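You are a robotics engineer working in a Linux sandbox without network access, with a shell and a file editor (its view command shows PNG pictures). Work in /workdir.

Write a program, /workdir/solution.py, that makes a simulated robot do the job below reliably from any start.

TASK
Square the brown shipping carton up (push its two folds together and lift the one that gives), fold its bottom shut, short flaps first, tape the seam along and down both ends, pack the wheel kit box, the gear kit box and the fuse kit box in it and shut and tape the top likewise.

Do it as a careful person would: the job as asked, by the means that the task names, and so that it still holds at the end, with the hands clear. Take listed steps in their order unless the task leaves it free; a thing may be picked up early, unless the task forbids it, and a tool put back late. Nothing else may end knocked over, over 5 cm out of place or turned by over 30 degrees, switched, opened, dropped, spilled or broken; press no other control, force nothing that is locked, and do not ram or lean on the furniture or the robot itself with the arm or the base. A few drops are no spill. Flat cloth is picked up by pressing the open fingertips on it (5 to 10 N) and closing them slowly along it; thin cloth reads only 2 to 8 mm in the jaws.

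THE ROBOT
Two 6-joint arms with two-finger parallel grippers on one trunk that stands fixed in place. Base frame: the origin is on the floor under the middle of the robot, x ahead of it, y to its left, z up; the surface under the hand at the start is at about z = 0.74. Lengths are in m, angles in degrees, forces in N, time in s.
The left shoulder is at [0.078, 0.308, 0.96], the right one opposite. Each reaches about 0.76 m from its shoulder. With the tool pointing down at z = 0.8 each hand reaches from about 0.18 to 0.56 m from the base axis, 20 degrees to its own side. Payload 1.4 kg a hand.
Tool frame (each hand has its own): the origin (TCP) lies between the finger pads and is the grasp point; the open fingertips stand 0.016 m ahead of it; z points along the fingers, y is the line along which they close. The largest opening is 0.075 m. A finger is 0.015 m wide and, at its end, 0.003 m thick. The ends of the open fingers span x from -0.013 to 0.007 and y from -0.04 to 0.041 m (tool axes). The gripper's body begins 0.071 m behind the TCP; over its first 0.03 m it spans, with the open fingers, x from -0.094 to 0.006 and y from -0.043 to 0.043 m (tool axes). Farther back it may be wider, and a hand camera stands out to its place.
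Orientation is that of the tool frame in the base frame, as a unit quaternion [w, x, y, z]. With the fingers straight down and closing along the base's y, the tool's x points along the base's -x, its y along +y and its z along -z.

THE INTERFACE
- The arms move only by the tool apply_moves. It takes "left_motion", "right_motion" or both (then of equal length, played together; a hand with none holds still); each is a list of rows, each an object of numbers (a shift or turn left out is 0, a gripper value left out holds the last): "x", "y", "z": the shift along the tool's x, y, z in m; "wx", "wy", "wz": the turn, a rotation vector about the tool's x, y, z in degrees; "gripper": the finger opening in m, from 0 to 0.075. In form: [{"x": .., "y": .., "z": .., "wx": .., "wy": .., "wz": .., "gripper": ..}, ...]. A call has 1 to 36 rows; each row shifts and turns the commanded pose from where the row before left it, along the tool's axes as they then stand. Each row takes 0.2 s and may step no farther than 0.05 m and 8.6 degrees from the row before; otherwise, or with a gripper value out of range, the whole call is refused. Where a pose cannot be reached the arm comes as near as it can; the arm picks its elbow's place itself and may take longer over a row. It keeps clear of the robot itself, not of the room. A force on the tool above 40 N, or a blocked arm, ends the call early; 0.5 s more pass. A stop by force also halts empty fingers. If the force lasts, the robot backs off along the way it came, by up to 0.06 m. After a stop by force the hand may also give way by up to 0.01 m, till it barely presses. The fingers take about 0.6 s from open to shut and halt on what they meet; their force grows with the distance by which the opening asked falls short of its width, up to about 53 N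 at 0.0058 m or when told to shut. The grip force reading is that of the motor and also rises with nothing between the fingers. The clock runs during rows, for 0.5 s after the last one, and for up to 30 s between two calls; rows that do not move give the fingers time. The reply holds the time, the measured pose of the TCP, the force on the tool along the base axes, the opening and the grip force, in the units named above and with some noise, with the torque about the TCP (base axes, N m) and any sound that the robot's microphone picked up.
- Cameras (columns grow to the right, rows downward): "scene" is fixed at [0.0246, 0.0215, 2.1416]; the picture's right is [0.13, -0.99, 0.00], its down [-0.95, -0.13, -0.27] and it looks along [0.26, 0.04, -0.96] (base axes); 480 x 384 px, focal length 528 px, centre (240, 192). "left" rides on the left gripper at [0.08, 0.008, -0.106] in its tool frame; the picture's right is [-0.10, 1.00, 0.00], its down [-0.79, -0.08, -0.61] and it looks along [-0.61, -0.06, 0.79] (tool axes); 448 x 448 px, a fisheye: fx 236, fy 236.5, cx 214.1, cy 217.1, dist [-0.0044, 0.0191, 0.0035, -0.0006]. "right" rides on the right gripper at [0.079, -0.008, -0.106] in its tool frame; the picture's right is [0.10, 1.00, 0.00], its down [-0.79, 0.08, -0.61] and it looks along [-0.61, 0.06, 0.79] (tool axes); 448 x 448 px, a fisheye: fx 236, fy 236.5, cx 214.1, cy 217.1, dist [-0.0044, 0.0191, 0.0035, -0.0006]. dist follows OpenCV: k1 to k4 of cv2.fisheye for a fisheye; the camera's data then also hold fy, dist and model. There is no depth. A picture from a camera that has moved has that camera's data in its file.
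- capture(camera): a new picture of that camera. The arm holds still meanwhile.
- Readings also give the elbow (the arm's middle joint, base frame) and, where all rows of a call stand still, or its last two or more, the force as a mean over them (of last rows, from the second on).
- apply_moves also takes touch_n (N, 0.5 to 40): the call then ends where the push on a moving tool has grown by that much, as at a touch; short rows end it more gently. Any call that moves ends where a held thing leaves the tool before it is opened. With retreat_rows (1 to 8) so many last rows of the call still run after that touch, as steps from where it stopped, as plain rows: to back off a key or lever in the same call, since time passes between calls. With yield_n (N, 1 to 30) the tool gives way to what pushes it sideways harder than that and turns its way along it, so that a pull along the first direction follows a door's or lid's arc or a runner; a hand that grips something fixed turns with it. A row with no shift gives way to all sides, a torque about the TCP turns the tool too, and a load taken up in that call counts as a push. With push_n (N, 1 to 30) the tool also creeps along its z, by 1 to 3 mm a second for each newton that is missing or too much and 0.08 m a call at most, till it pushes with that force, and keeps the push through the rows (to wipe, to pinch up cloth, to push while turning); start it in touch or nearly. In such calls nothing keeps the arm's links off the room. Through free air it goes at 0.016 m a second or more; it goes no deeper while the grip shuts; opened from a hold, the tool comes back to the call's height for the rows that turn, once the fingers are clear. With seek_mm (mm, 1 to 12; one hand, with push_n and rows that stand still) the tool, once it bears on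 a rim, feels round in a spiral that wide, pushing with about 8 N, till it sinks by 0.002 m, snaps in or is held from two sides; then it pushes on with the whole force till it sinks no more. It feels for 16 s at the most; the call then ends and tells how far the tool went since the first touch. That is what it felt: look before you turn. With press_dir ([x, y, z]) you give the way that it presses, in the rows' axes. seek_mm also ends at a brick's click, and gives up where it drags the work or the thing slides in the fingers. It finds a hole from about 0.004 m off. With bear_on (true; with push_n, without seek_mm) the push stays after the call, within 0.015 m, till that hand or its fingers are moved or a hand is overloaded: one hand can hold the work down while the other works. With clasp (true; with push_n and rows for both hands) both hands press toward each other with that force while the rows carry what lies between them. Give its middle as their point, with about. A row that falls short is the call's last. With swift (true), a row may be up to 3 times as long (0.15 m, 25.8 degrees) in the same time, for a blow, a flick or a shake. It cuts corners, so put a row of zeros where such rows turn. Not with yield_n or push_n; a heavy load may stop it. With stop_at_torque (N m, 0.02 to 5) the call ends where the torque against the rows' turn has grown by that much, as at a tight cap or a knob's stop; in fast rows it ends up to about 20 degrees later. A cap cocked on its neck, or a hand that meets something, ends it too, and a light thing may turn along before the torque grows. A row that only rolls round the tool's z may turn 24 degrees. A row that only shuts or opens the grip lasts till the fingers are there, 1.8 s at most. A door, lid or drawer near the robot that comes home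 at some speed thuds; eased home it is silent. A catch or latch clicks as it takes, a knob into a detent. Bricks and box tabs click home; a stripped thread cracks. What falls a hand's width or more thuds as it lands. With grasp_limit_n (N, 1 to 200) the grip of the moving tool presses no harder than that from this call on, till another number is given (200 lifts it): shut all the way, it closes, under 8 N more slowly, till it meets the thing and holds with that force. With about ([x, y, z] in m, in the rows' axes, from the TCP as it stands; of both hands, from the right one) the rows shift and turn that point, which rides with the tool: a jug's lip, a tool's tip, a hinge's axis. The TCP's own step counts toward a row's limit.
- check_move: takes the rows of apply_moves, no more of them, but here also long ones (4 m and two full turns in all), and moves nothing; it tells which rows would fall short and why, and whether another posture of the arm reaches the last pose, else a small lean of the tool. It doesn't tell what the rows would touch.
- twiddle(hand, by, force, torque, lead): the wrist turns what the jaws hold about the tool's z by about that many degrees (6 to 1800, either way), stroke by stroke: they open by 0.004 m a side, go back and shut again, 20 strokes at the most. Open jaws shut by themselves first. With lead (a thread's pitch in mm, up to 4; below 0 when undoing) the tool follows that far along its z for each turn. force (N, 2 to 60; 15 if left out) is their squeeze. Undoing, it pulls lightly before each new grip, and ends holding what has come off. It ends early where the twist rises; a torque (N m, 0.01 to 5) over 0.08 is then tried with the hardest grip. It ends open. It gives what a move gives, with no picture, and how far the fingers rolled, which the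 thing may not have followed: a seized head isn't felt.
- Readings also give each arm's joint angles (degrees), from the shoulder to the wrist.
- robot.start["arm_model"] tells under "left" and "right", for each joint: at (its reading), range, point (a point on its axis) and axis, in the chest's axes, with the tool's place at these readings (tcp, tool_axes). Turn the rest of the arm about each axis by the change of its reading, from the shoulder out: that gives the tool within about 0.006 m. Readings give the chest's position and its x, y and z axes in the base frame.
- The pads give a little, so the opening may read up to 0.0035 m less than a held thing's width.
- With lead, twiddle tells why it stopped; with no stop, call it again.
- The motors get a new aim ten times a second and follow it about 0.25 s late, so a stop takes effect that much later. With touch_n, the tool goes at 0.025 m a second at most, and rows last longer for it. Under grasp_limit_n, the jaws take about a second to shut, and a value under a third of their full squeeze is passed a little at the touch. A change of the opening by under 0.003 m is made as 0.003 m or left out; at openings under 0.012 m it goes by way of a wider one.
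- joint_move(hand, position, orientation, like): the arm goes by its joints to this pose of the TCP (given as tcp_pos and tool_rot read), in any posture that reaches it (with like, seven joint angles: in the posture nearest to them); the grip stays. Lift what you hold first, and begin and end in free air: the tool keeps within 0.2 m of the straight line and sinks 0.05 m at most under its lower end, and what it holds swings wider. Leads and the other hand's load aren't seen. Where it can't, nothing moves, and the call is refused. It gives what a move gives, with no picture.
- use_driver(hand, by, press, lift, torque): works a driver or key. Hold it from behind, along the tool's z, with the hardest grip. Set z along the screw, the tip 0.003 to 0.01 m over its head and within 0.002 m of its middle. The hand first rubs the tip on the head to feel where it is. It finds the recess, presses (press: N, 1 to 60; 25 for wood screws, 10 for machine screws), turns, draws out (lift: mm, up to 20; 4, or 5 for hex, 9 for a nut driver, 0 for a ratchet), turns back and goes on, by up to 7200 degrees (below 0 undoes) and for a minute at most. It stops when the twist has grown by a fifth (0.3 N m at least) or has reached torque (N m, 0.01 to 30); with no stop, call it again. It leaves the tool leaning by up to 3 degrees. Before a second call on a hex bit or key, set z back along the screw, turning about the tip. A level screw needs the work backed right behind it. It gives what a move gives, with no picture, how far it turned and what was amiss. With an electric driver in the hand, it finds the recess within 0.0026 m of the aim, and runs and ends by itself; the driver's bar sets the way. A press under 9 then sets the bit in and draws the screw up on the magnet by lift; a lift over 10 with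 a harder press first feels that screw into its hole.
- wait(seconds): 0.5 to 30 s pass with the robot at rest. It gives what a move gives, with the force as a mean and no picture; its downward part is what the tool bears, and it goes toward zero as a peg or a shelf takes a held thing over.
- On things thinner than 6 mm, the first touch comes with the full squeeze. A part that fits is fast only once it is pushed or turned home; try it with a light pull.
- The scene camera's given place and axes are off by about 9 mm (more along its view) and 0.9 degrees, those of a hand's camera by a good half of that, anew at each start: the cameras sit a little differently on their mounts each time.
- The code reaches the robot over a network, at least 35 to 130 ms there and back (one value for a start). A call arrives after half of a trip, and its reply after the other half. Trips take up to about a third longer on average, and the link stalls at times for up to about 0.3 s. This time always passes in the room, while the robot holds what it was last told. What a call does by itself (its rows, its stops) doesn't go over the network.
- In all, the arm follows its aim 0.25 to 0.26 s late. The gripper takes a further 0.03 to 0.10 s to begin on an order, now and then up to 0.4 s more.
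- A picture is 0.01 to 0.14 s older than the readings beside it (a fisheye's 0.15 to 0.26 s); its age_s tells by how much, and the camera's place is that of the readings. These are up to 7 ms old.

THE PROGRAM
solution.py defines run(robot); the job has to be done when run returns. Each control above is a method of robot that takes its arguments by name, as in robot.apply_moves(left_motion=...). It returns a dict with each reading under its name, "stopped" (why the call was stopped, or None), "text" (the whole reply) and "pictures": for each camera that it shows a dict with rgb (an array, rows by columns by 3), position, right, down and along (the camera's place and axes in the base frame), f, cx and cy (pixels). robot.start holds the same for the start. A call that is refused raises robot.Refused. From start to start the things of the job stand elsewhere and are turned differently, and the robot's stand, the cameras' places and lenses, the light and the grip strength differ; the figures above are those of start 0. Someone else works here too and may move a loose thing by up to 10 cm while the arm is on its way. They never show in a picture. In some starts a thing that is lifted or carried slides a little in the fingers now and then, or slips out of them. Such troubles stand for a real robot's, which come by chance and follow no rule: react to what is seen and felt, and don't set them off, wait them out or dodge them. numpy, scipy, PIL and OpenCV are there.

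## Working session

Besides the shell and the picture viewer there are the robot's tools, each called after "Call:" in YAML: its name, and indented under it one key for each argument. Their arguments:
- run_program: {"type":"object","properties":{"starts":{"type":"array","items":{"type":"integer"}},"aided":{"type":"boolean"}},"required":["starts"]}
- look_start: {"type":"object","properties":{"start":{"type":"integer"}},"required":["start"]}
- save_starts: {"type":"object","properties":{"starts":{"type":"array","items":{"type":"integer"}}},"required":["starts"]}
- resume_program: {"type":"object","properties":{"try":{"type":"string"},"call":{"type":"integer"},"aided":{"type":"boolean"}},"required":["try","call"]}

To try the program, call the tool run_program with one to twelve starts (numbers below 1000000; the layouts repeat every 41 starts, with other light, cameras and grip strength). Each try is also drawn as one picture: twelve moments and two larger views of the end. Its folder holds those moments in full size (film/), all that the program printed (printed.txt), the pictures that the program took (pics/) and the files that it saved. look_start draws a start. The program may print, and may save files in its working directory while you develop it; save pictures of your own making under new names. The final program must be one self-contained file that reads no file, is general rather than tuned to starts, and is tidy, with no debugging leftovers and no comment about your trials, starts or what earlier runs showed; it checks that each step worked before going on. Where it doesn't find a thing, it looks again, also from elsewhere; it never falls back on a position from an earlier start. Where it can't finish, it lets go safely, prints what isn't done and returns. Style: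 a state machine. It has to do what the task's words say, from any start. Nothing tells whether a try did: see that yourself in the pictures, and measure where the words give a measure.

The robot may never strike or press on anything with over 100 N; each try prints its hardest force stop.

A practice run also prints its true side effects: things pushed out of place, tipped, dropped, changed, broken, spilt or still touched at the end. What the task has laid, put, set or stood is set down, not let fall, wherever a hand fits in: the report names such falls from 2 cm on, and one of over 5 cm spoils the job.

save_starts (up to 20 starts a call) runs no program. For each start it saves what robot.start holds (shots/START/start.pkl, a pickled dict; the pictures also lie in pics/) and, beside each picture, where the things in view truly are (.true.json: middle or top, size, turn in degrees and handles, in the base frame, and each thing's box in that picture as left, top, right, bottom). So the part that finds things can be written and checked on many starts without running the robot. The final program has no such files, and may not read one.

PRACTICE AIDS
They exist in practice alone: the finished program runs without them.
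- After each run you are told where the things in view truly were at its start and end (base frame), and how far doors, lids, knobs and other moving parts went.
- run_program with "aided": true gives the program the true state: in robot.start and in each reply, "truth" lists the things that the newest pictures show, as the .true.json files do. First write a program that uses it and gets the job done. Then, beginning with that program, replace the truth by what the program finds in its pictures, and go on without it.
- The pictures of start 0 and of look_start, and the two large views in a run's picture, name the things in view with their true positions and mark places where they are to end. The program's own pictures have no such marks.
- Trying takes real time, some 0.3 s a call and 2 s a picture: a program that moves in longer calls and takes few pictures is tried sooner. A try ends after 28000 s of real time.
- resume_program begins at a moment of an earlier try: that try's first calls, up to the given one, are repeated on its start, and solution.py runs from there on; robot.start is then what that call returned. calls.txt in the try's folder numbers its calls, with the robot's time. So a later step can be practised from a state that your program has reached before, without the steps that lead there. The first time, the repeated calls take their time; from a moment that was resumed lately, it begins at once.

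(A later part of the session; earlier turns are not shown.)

View /workdir/v/a.png

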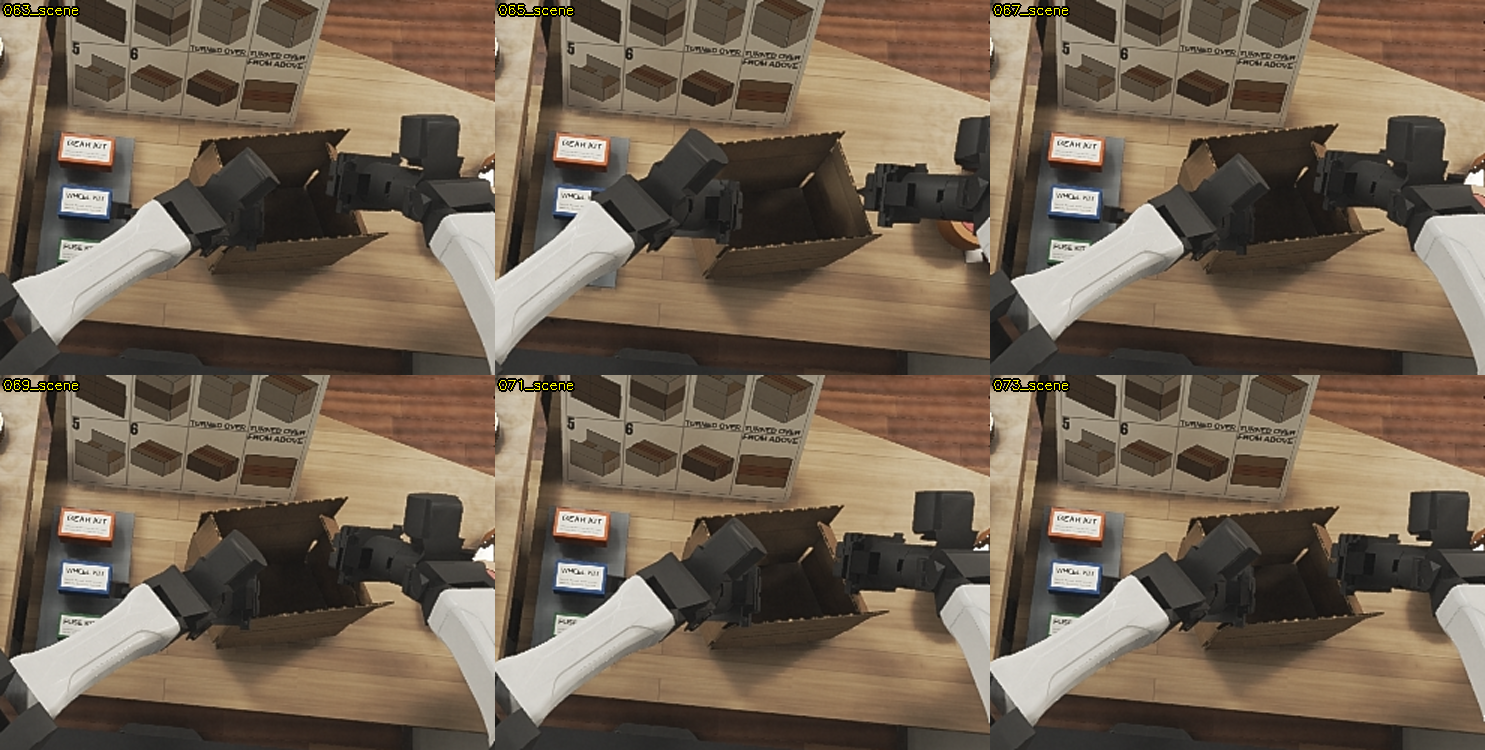

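```bash
cd /workdir; ls; cat lib0.py; cat lib1.py
```

```text
build.sh
camlib.py
exp
geo.py
kin.py
last.sh
lib0.py
lib1.py
pics
runs
shots
solution.py
start0
starts.py
t_camerr.py
t_clasp.py
t_scan.py
t_stiff.py
t_table.py
tools_view.py
v
vp.sh
import numpy as np, cv2, math
from scipy.spatial.transform import Rotation as Rot

def unit(v):
    v = np.asarray(v, float); return v / np.linalg.norm(v)
def rot(axis, deg):
    return Rot.from_rotvec(unit(axis) * math.radians(deg)).as_matrix()
def quat_mat(q):
    return Rot.from_quat([q[1], q[2], q[3], q[0]]).as_matrix()
def mat_quat(R):
    x, y, z, w = Rot.from_matrix(R).as_quat(); return [float(w), float(x), float(y), float(z)]
def rotvec(R):
    return np.degrees(Rot.from_matrix(R).as_rotvec())
X, Y, Z = np.eye(3)
DOWN = np.array([[-1., 0, 0], [0, 1, 0], [0, 0, -1]])
def frame(z, x):
    z = unit(z); x = unit(np.asarray(x, float) - z * np.dot(x, z)); return np.column_stack([x, np.cross(z, x), z])
def down(yaw=0, pitch=0, side=0):
    """yaw about z; pitch>0 fingers lean forward (away from camera side); side>0 fingers lean to the left"""
    return rot(Z, yaw) @ rot(Y, -pitch) @ rot(X, side) @ DOWN
def f3(v): return '[' + ' '.join('%.4f' % a for a in v) + ']'
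def f1(v): return '[' + ' '.join('%.1f' % a for a in v) + ']'

import json
_LOG = []
def log(*a):
    if not _LOG: _LOG.append(open('log.txt', 'w'))
    print(*a, file=_LOG[0], flush=True)
class Rig:
    def __init__(s, robot):
        s.robot = robot; s.last = robot.start; s.cmd = {}
        for h in ('left', 'right'): s.cmd[h] = s.pose(h)
    def pose(s, h):
        return np.array(s.last[h + '_tcp_pos'], float), quat_mat(s.last[h + '_tool_rot'])
    def force(s, h): return np.array(s.last[h + '_force'], float)
    def rows(s, h, path, grip=None):
        p, R = s.cmd[h]; out = []
        for q, S in path:
            d = R.T @ (q - p); w = rotvec(R.T @ S)
            r = dict(x=float(d[0]), y=float(d[1]), z=float(d[2]), wx=float(w[0]), wy=float(w[1]), wz=float(w[2]))
            if grip is not None: r['gripper'] = float(grip)
            out.append(r); p, R = q, S
        return out
    def line(s, h, p, R, n):
        p0, R0 = s.cmd[h]; w = Rot.from_matrix(R0.T @ R).as_rotvec()
        return [(p0 + (np.asarray(p) - p0) * k / n, R0 @ Rot.from_rotvec(w * k / n).as_matrix()) for k in range(1, n + 1)]
    def play(s, paths, grips={}, show=True, **kw):
        n = len(next(iter(paths.values())))
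        for i in range(0, n, 36):
            args = {h + '_motion': s.rows(h, pa[i:i + 36], grips.get(h)) for h, pa in paths.items()}
            s.last = s.robot.apply_moves(**args, **kw)
            for h, pa in paths.items(): s.cmd[h] = pa[i:i + 36][-1]
            if show: s.show(paths.keys())
            extra = [l for l in s.last['text'].split('\n') if not l.startswith(('time', 'left_', 'right_', 'chest', 'left joints', 'right joints'))]
            if extra: log('   >>', extra)
            if s.last['stopped']:
                for h in paths: s.cmd[h] = s.pose(h)
                return False
        return True
    def go(s, left=None, right=None, step=0.03, turn=6, lg=None, rg=None, nmin=1, **kw):
        T = {h: t for h, t in (('left', left), ('right', right)) if t is not None}
        T = {h: (np.asarray(t[0], float) if t[0] is not None else s.cmd[h][0], t[1] if t[1] is not None else s.cmd[h][1]) for h, t in T.items()}
        n = nmin
        for h, (p, R) in T.items():
            n = max(n, math.ceil(np.linalg.norm(p - s.cmd[h][0]) / step), math.ceil(np.linalg.norm(rotvec(s.cmd[h][1].T @ R)) / turn))
        return s.play({h: s.line(h, p, R, n) for h, (p, R) in T.items()}, dict(left=lg, right=rg), **kw)
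    def grip(s, h, w, **kw):
        s.last = s.robot.apply_moves(**{h + '_motion': [dict(gripper=w)]}, **kw); s.show([h])
    def show(s, hands):
        for h in hands:
            p, R = s.pose(h)
            open('data.jsonl', 'a').write(json.dumps(dict(h=h, t=s.last['time'], cp=s.cmd[h][0].tolist(), cR=s.cmd[h][1].tolist(), q=s.last[h + '_joint angles'], F=s.last[h + '_force'], T=s.last[h + '_ft_torque'])) + '\n')
            log('t%.1f %s p%s e%s er%s F%s T%s g%.4f/%.0f q%s %s' % (s.last['time'], h[0], f3(p), f1((p - s.cmd[h][0]) * 1000), f1(rotvec(R @ s.cmd[h][1].T)), f1(s.force(h)), s.last[h + '_ft_torque'], s.last[h + '_grip_width'], s.last[h + '_grasp_force'], [int(round(a)) for i, a in enumerate(s.last[h + '_joint angles']) if i != 2], s.last['stopped'] or ''))
    def cap(s, cam):
        r = s.robot.capture(camera=cam); return r
def truth(rep, key='carton'):
    out = []
    for t in rep.get('truth', []):
        if key in t['name']:
            n = t['name'].replace('brown shipping carton', 'C').replace(' flap', '')
            out.append('%s=%.0f' % (n, t['now']) if 'now' in t else '%s %s y%s t%s' % (n, t.get('centre', t.get('top')), t.get('yaw'), t.get('tilt')))
    log('     ', '; '.join(sorted(out)))
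def find(rep, name):
    for t in rep.get('truth', []):
        if t['name'] == name: return t
def settle(g, h, p, R, n=2, tol=0.0015):
    for _ in range(n):
        q, S = g.pose(h)
        if np.linalg.norm(q - p) < tol and np.linalg.norm(rotvec(R @ S.T)) < 0.8: break
        g.go(**{h: (g.cmd[h][0] + 0.8 * (p - q), Rot.from_rotvec(0.8 * Rot.from_matrix(R @ S.T).as_rotvec()).as_matrix() @ g.cmd[h][1])})
def jgo(g, h, p, R, step=0.04, turn=7, grip=None):
    """joint-space interpolation"""
    q0, _ = ik(h, *g.cmd[h]); q1, m = ik(h, p, R)
    if m < 0: log('!! out of range', h, f1(q1), m)
    n = 1
    while True:
        path = [fk(h, q0 + (q1 - q0) * k / n) for k in range(1, n)] + [(np.asarray(p, float), R)]
        pp = [g.cmd[h]] + path
        if all(np.linalg.norm(a[0] - b[0]) <= step and np.linalg.norm(rotvec(a[1].T @ b[1])) <= turn for a, b in zip(pp, pp[1:])): break
        n += 1
    return g.play({h: path}, {h: grip})
CAM = {'left': (np.array([0.08, 0.008, -0.106]), np.array([-0.61, -0.06, 0.79])), 'right': (np.array([0.079, -0.008, -0.106]), np.array([-0.61, 0.06, 0.79]))}
def aim(h, target, dist, R, uv=(0, -0.45)):
    """TCP place so that the camera sees target at distance dist, uv radians off its axis"""
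    c, a = CAM[h]; dn = np.array([-0.79, 0.0, -0.61]); rt = np.cross(dn, a)
    d = unit(a + math.tan(uv[0]) * rt + math.tan(uv[1]) * dn)
    return np.asarray(target) - R @ (c + d * dist)
def gun_pose(roller, pull, elev, grip=(0.2125, -0.0335, 0.0), pitch=0, flip=False):
    u = rot(Z, pull) @ X; e = math.radians(elev)
    xg = -math.cos(e) * u - math.sin(e) * Z; yg = -math.sin(e) * u + math.cos(e) * Z
    G = np.column_stack([xg, yg, np.cross(xg, yg)])
    return np.asarray(roller, float) - G @ np.array(grip), G @ (down(180, -pitch) if flip else down(0, pitch))
def gun_path(g, h, keys, pull, gp, step=0.01, turn=4, **kw):
    """keys: list of (roller, elev); first is the present one"""
    path = []
    for (r0, e0), (r1, e1) in zip(keys, keys[1:]):
        n = max(1, math.ceil(np.linalg.norm(r1 - r0) / step), math.ceil(abs(e1 - e0) / turn))
        path += [gun_pose(r0 + (r1 - r0) * k / n, pull, e0 + (e1 - e0) * k / n, *gp) for k in range(1, n + 1)]
    m = min(ik(h, *p)[1] for p in path)
    if m < 0: log('!! margin', m)
    return g.play({h: path}, **kw)
KP = np.array([70, 68, 65, 13, 12, 10.])
def ff(h, p, R, loads):
    """command pose which settles at (p, R) under loads [(point, force on the tool)]"""
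    q, m = ik(h, p, R); w = np.zeros(6)
    for pt, f in loads: w += np.r_[f, np.cross(pt - p, f)]
    return fk(h, q - np.degrees(jac(h, q).T @ w / KP))
def gun_cmd(h, roller, pull, elev, gp, force, roll=0):
    p, R = gun_pose(roller, pull, elev, *gp)
    u = rot(Z, pull) @ X; S = rot(u, roll); p = roller + S @ (p - roller); R = S @ R
    com, _ = gun_pose(roller, pull, elev, (0.125, -0.05, 0))
    return ff(h, p, R, [(com, np.array([0, 0, -4.3])), (roller, np.asarray(force, float))])
def gun_keys(g, h, keys, pull, gp, step=0.01, turn=4, **kw):
    """keys: list of (roller, elev, force, roll); first is the present one"""
    path = []
    for a, b in zip(keys, keys[1:]):
        n = max(1, math.ceil(np.linalg.norm(b[0] - a[0]) / step), math.ceil(abs(b[1] - a[1]) / turn), math.ceil(np.linalg.norm(b[2] - a[2]) / 1.5))
        for k in range(1, n + 1):
            r, e, f, ro = [x + (y - x) * k / n for x, y in zip(a, b)]
            path.append(gun_cmd(h, r, pull, e, gp, f, ro))
    m = min(ik(h, *p)[1] for p in path)
    if m < 0: log('!! margin', m)
    return g.play({h: path}, **kw)
def tip_cmd(h, tip, R, force=(0, 0, 0)):
    """command so that the closed fingertips rest at tip with this force ON the tool"""
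    p = np.asarray(tip, float) - 0.016 * R[:, 2]
    return ff(h, p, R, [(np.asarray(tip, float), np.asarray(force, float))])
def walls(rep):
    c = find(rep, 'brown shipping carton'); out = []
    if c: out.append('C %s y%s t%s' % (c['centre'], c['yaw'], c['tilt']))
    for t in rep.get('truth', []):
        if 'carton' in t['name'] and 'now' in t:
            w = t['name'].split()[3:]
            out.append('%s%s=%.1f' % (w[0][0].upper() if w[0] != 'back' else 'B', w[1][0], t['now']))
    log('      ', ' '.join(sorted(out)))
def pt_cmd(h, pt, R, local, force=(0, 0, 0)):
    """command so that the tool point `local` rests at pt with this force ON the tool"""
    pt = np.asarray(pt, float)
    return ff(h, pt - R @ np.asarray(local, float), R, [(pt, np.asarray(force, float))])
def wall(rep):
    for t in rep.get('truth', []):
        if 'carton' in t['name'] and t['name'].endswith('wall'): return 180 - t['now'] if 'back' in t['name'] else t['now']
def clasp(h, c, yaw, pitch, lean, gap=0.0, F=0.0, load=0.0):
    s = 1 if h == 'left' else -1; n = s * (rot(Z, yaw) @ Y)
    return pt_cmd(h, c + (0.115 + gap) * n, down(yaw, pitch, -s * lean), (-0.003, 0, 0.016), F * n - load * Z)
def clasp2(*a, **k):
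    return dict(left=clasp('left', *a, **k), right=clasp('right', *a, **k))
def cstate(rep):
    T = {t['name'].replace('brown shipping carton', '').strip(): t for t in rep.get('truth', []) if 'carton' in t['name']}
    log('      ', ' '.join('%s%s' % (k.replace(' wall', ''), T[k]['centre']) for k in ('', 'back wall', 'left wall', 'right wall') if k in T))
def part(rep, name):
    return find(rep, ('brown shipping carton ' + name).strip())
```

```bash
cd /workdir; cat kin.py; cat exp/e15.py; cat exp/e18.py; cat runs/022_start32/calls.txt | head -80
```

```text
from lib0 import *
LIM = np.array([[-148, 148], [-88, 118], [28, 175], [-88, 88], [2, 178], [-118, 118.]])
L1, L2, BEND, L3, L4, OFF = 0.264, 0.25224, 13.76, 0.0738, 0.1667, 0.044
def fk_all(h, q):
    sg = 1 if h == 'right' else -1
    R = rot(Z, sg * q[0]); p0 = np.array([0.06, -0.3 * sg, 0.96]) + R @ (0.02 * X)
    R = R @ rot(Y, q[1]); p1 = p0 + R @ (L1 * Z)
    R = R @ rot(Y, q[2]); p2 = p1 + R @ rot(Y, -BEND) @ (L2 * Z)
    R = R @ rot(Y, q[3]); p3 = p2 + R @ (L3 * Z); R4 = R
    R = R @ rot(X, sg * (q[4] - 90)) @ rot(Z, sg * q[5]); p4 = p3 + R @ np.array([OFF, 0, L4])
    return [p0, p1, p2, p3, p4], R, R4
def fk(h, q):
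    P, R, _ = fk_all(h, q); return P[-1], R
def ik(h, p, R):
    """returns q, margin (deg; negative if out of range)"""
    sg = 1 if h == 'right' else -1
    w = np.asarray(p) - R @ np.array([OFF, 0, L4]) - np.array([0.06, -0.3 * sg, 0.96])
    yaw = math.degrees(math.atan2(w[1], w[0]))
    pit, a, b = Rot.from_matrix(rot(Z, -yaw) @ R).as_euler('YXZ', degrees=True)
    if pit < -30: pit += 360
    u = math.hypot(w[0], w[1]) - 0.02 - L3 * math.sin(math.radians(pit)); v = w[2] - L3 * math.cos(math.radians(pit))
    d = math.hypot(u, v); c = (d * d - L1 * L1 - L2 * L2) / (2 * L1 * L2)
    e = math.acos(max(-1, min(1, c)))
    q2 = math.degrees(math.atan2(u, v) - math.atan2(L2 * math.sin(e), L1 + L2 * math.cos(e)))
    q3 = math.degrees(e) + BEND
    q = np.array([sg * yaw, q2, q3, pit - q2 - q3, 90 + sg * a, sg * b])
    m = min((q - LIM[:, 0]).min(), (LIM[:, 1] - q).min(), (L1 + L2 - d) * 1000)
    return q, m
def jac(h, q):
    sg = 1 if h == 'right' else -1
    P, R, R4 = fk_all(h, q); ay = rot(Z, sg * q[0]) @ Y
    A = [sg * Z, ay, ay, ay, sg * R4[:, 0], sg * R[:, 2]]
    O = [np.array([0.06, -0.3 * sg, 0.96]), P[0], P[1], P[2], P[3], P[3]]
    return np.array([np.r_[np.cross(a, P[4] - o), a] for a, o in zip(A, O)]).T
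if __name__ == '__main__':
    import pickle
    for s in [0, 4, 7, 16]:
        st = pickle.load(open(f'shots/{s}/start.pkl', 'rb'))
        for h in ('left', 'right'):
            q = np.delete(st[h + '_joint angles'], 2); p, R = fk(h, q)
            print(f1((p - st[h + '_tcp_pos']) * 1000), f1(rotvec(R.T @ quat_mat(st[h + '_tool_rot']))), f1(ik(h, st[h + '_tcp_pos'], quat_mat(st[h + '_tool_rot']))[0] - q))
    p, R = fk('right', [-29, 65, 28, 64, 79, -28]); print(p)
    print(ik('right', [0.48, -0.55, 0.88], down(0)))
def run(robot):
    g = Rig(robot)
    C = np.array([0.425, -0.16, 0.74]); w = 0.075
    L = C + 0.11 * Y; Rf = C - 0.26 * Y
    RL = down(0, 0, -35); RR = down(0, 0, -3); lo = (0, -w / 2, 0.016); hi = (0, w / 2, 0.016)
    g.go(left=tip_cmd('left', L + 0.055 * Y + 0.06 * Z, RL), right=tip_cmd('right', Rf - 0.015 * Y + 0.06 * Z, RR), lg=0, rg=0)
    g.go(left=tip_cmd('left', L + 0.045 * Y, RL, 6 * Z), right=tip_cmd('right', Rf - 0.015 * Y, RR, 6 * Z), step=0.01)
    L = L + 0.045 * Y; Rf = Rf + 0.045 * Y; H = Rf + 0.15 * Y
    g.go(left=tip_cmd('left', L, RL, 6 * Z + 4 * Y), right=tip_cmd('right', Rf - 0.005 * Y, RR, 3 * Z - 8 * Y), step=0.01)
    for F in (8, 12, 16, 20, 24, 28, 32):
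        g.go(left=tip_cmd('left', L, RL, 5 * Z + F * Y), right=tip_cmd('right', Rf - 0.005 * Y + 0.02 * Z, RR, -F * Y - 2 * Z), step=0.008)
        r = g.cap('scene'); walls(r)
        if wall(r) > 4: break
    else: return
    def both(a):
        t = math.radians(a); f = np.interp(a, [8, 20, 40, 90], [F, 8, 4, 2])
        e = -math.cos(t) * Y + math.sin(t) * Z; n = -math.sin(t) * Y - math.cos(t) * Z
        return tip_cmd('left', L, down(0, 0, -35 - max(a - 30, 0) / 4), 5 * Z + f * Y), tip_cmd('right', H + 0.15 * e - 0.005 * Y - np.interp(a, [8, 90], [0.003, 0.02]) * Z, down(0, 0, np.interp(a, [8, 45, 100], [-3, 5, 20])), -f * Y)
    def sweep(A):
        P = [both(a) for a in A]
        g.play({'left': [p[0] for p in P], 'right': [p[1] for p in P]})
        walls(g.cap('scene'))
    sweep(np.linspace(10, 45, 10)); sweep(np.linspace(50, 112, 13)); sweep(np.linspace(106, 40, 10))
    def fork(a):
        t = math.radians(a); corner = H + 0.15 * (-math.cos(t) * Y + math.sin(t) * Z) + 0.007 * Z
        lam = np.interp(a, [30, 90, 155], [50, 42, 15]); R = down(0, 0, lam); k = math.radians(lam); s = 0.05 * math.sin(max(t, 1.2) - k) / math.sin(max(t, 1.2))
        up = np.interp(a, [30, 80, 95], [0.012, 0.008, 0])
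        return pt_cmd('right', corner + s * Y + up * Z, R, (0, 0.025, 0.016), np.interp(a, [70, 100], [0, 2]) * unit(-Y * np.interp(a, [90, 120], [1, 0]) + Z))
    g.go(right=(g.cmd['right'][0] - 0.05 * Y + 0.02 * Z, None))
    p, R = fork(45)
    g.go(right=(p - 0.05 * Y + 0.02 * Z, R), rg=0.05)
    walls(g.cap('scene'))
    g.go(right=(p, R), step=0.015)
    A = np.linspace(50, 112, 14)
    g.play({'left': [both(a)[0] for a in A], 'right': [fork(a) for a in A]})
    walls(g.cap('scene')); g.cap('right')
    g.go(left=tip_cmd('left', L + 0.05 * Y + 0.06 * Z, down(0, 0, -55)))
    g.go(left=(L + 0.2 * Y + 0.22 * Z - 0.05 * X, down(0, 0, -20)))
    walls(g.cap('scene'))
    g.play({'right': [fork(a) for a in np.linspace(115, 153, 12)]})
    walls(g.cap('scene'))
    g.play({'right': [fork(a) for a in np.linspace(150, 85, 16)]})
    walls(g.cap('scene'))
    g.go(right=(g.cmd['right'][0] + 0.06 * Z - 0.06 * Y, None), step=0.012)
    robot.wait(seconds=2)
    walls(g.cap('scene'))
def run(robot):
    g = Rig(robot)
    c = np.array([0.437 - 0.025, -0.125, 0.818])
    def cl(c, turned, pitch, gap, F=0, load=0):
        b = 0.012 * rot(Y, turned) @ Z
        return dict(left=clasp('left', c - b - 0.005 * Z, 0, pitch, 38, gap, F, load), right=clasp('right', c + b, 0, pitch, 38, gap, F, load))
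    g.go(**cl(c + 0.1 * Z, 0, 55, 0.05), lg=0, rg=0)
    g.go(**cl(c, 0, 55, 0.02))
    g.go(**cl(c, 0, 55, 0.0, 5), step=0.008)
    for dz, pitch, turned in ((0.04, 45, 10), (0.08, 25, 35), (0.105, 0, 75), (0.105, -15, 85)):
        g.go(**cl(c + dz * Z, turned, pitch, 0.0, 5, 0.5), step=0.012, turn=4)
    r = g.cap('scene'); walls(r); cstate(r)
    g.go(**cl(c + 0.065 * Z, 90, -15, 0.0, 5, 0), step=0.008)
    g.go(**cl(c + 0.065 * Z, 90, -10, 0.03), step=0.008)
    r = g.cap('scene'); walls(r); cstate(r)
    Hh = {h: np.array(part(r, h + ' wall')['centre']) + 0.05 * Z for h in ('left', 'right')}
    def pose(h, a, r, off=0.0):
        s = 1 if h == 'left' else -1; t = math.radians(a); n = s * Y
        e = math.cos(t) * Z - math.sin(t) * n; m = math.cos(t) * n + math.sin(t) * Z
        return pt_cmd(h, Hh[h] - 0.022 * s * X + r * e + (0.006 + off) * m, rot(Y, -15) @ down(-90 * s, np.interp(a, [0, 90], [40, 28])), (-0.003, 0, 0.016), (1.5 if not off else 0) * m)
    g.go(left=(g.cmd['left'][0] + 0.08 * Z + 0.04 * Y, down(0, 15, -35)), right=(g.cmd['right'][0] + 0.08 * Z - 0.04 * Y, down(0, 15, 35)))
    g.go(left=pose('left', 0, 0.055, 0.04), right=pose('right', 0, 0.055, 0.04))
    def sweep(A, r):
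        g.play({h: [pose(h, a, r) for a in A] for h in Hh})
        rep = g.cap('scene'); walls(rep); cstate(rep); return rep
    g.go(left=pose('left', 0, 0.055), right=pose('right', 0, 0.055), step=0.012)
    if abs(wall(sweep(np.linspace(0, 45, 8), 0.055)) - 90) > 15: return
    sweep(np.linspace(50, 95, 8), 0.05)
    sweep(np.linspace(85, 10, 8), 0.05)
    sweep(np.linspace(20, 120, 14), 0.05)
    sweep(np.linspace(125, 150, 6), 0.045)
    sweep(np.linspace(140, 50, 10), 0.05)
    robot.wait(seconds=3)
    walls(g.cap('scene'))
1 4.2 s apply_moves
2 6.6 s apply_moves
3 9.4 s apply_moves
4 11.1 s apply_moves
5 11.2 s capture
6 12.4 s apply_moves
7 12.5 s capture
8 13.7 s apply_moves
9 13.8 s capture
10 15.0 s apply_moves
11 15.1 s capture
12 17.8 s apply_moves
13 17.9 s capture
14 21.2 s apply_moves
15 21.3 s capture
16 23.9 s apply_moves
17 24.0 s capture
18 25.1 s apply_moves
19 27.2 s apply_moves
20 27.3 s capture
21 28.7 s apply_moves
22 32.1 s apply_moves
23 32.3 s capture
24 32.4 s capture
25 33.8 s apply_moves
26 35.8 s apply_moves
27 35.9 s capture
28 38.9 s apply_moves
29 39.0 s capture
30 42.9 s apply_moves
31 43.0 s capture
32 45.2 s apply_moves
33 47.9 s wait
34 50.7 s apply_moves
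35 52.1 s apply_moves
36 53.9 s apply_moves
37 55.3 s apply_moves
38 57.2 s apply_moves
39 59.2 s apply_moves
40 60.8 s apply_moves
41 60.9 s capture
42 62.7 s apply_moves
43 64.7 s apply_moves
44 64.8 s capture
45 66.5 s apply_moves
46 70.3 s apply_moves
47 71.7 s apply_moves
48 74.0 s apply_moves
49 74.1 s capture
50 76.4 s apply_moves
51 76.5 s capture
52 78.9 s apply_moves
53 79.0 s capture
54 82.5 s apply_moves
55 82.5 s capture
56 84.4 s apply_moves
57 84.5 s capture
58 87.2 s apply_moves
59 87.3 s capture
60 90.9 s wait
61 91.0 s capture
```

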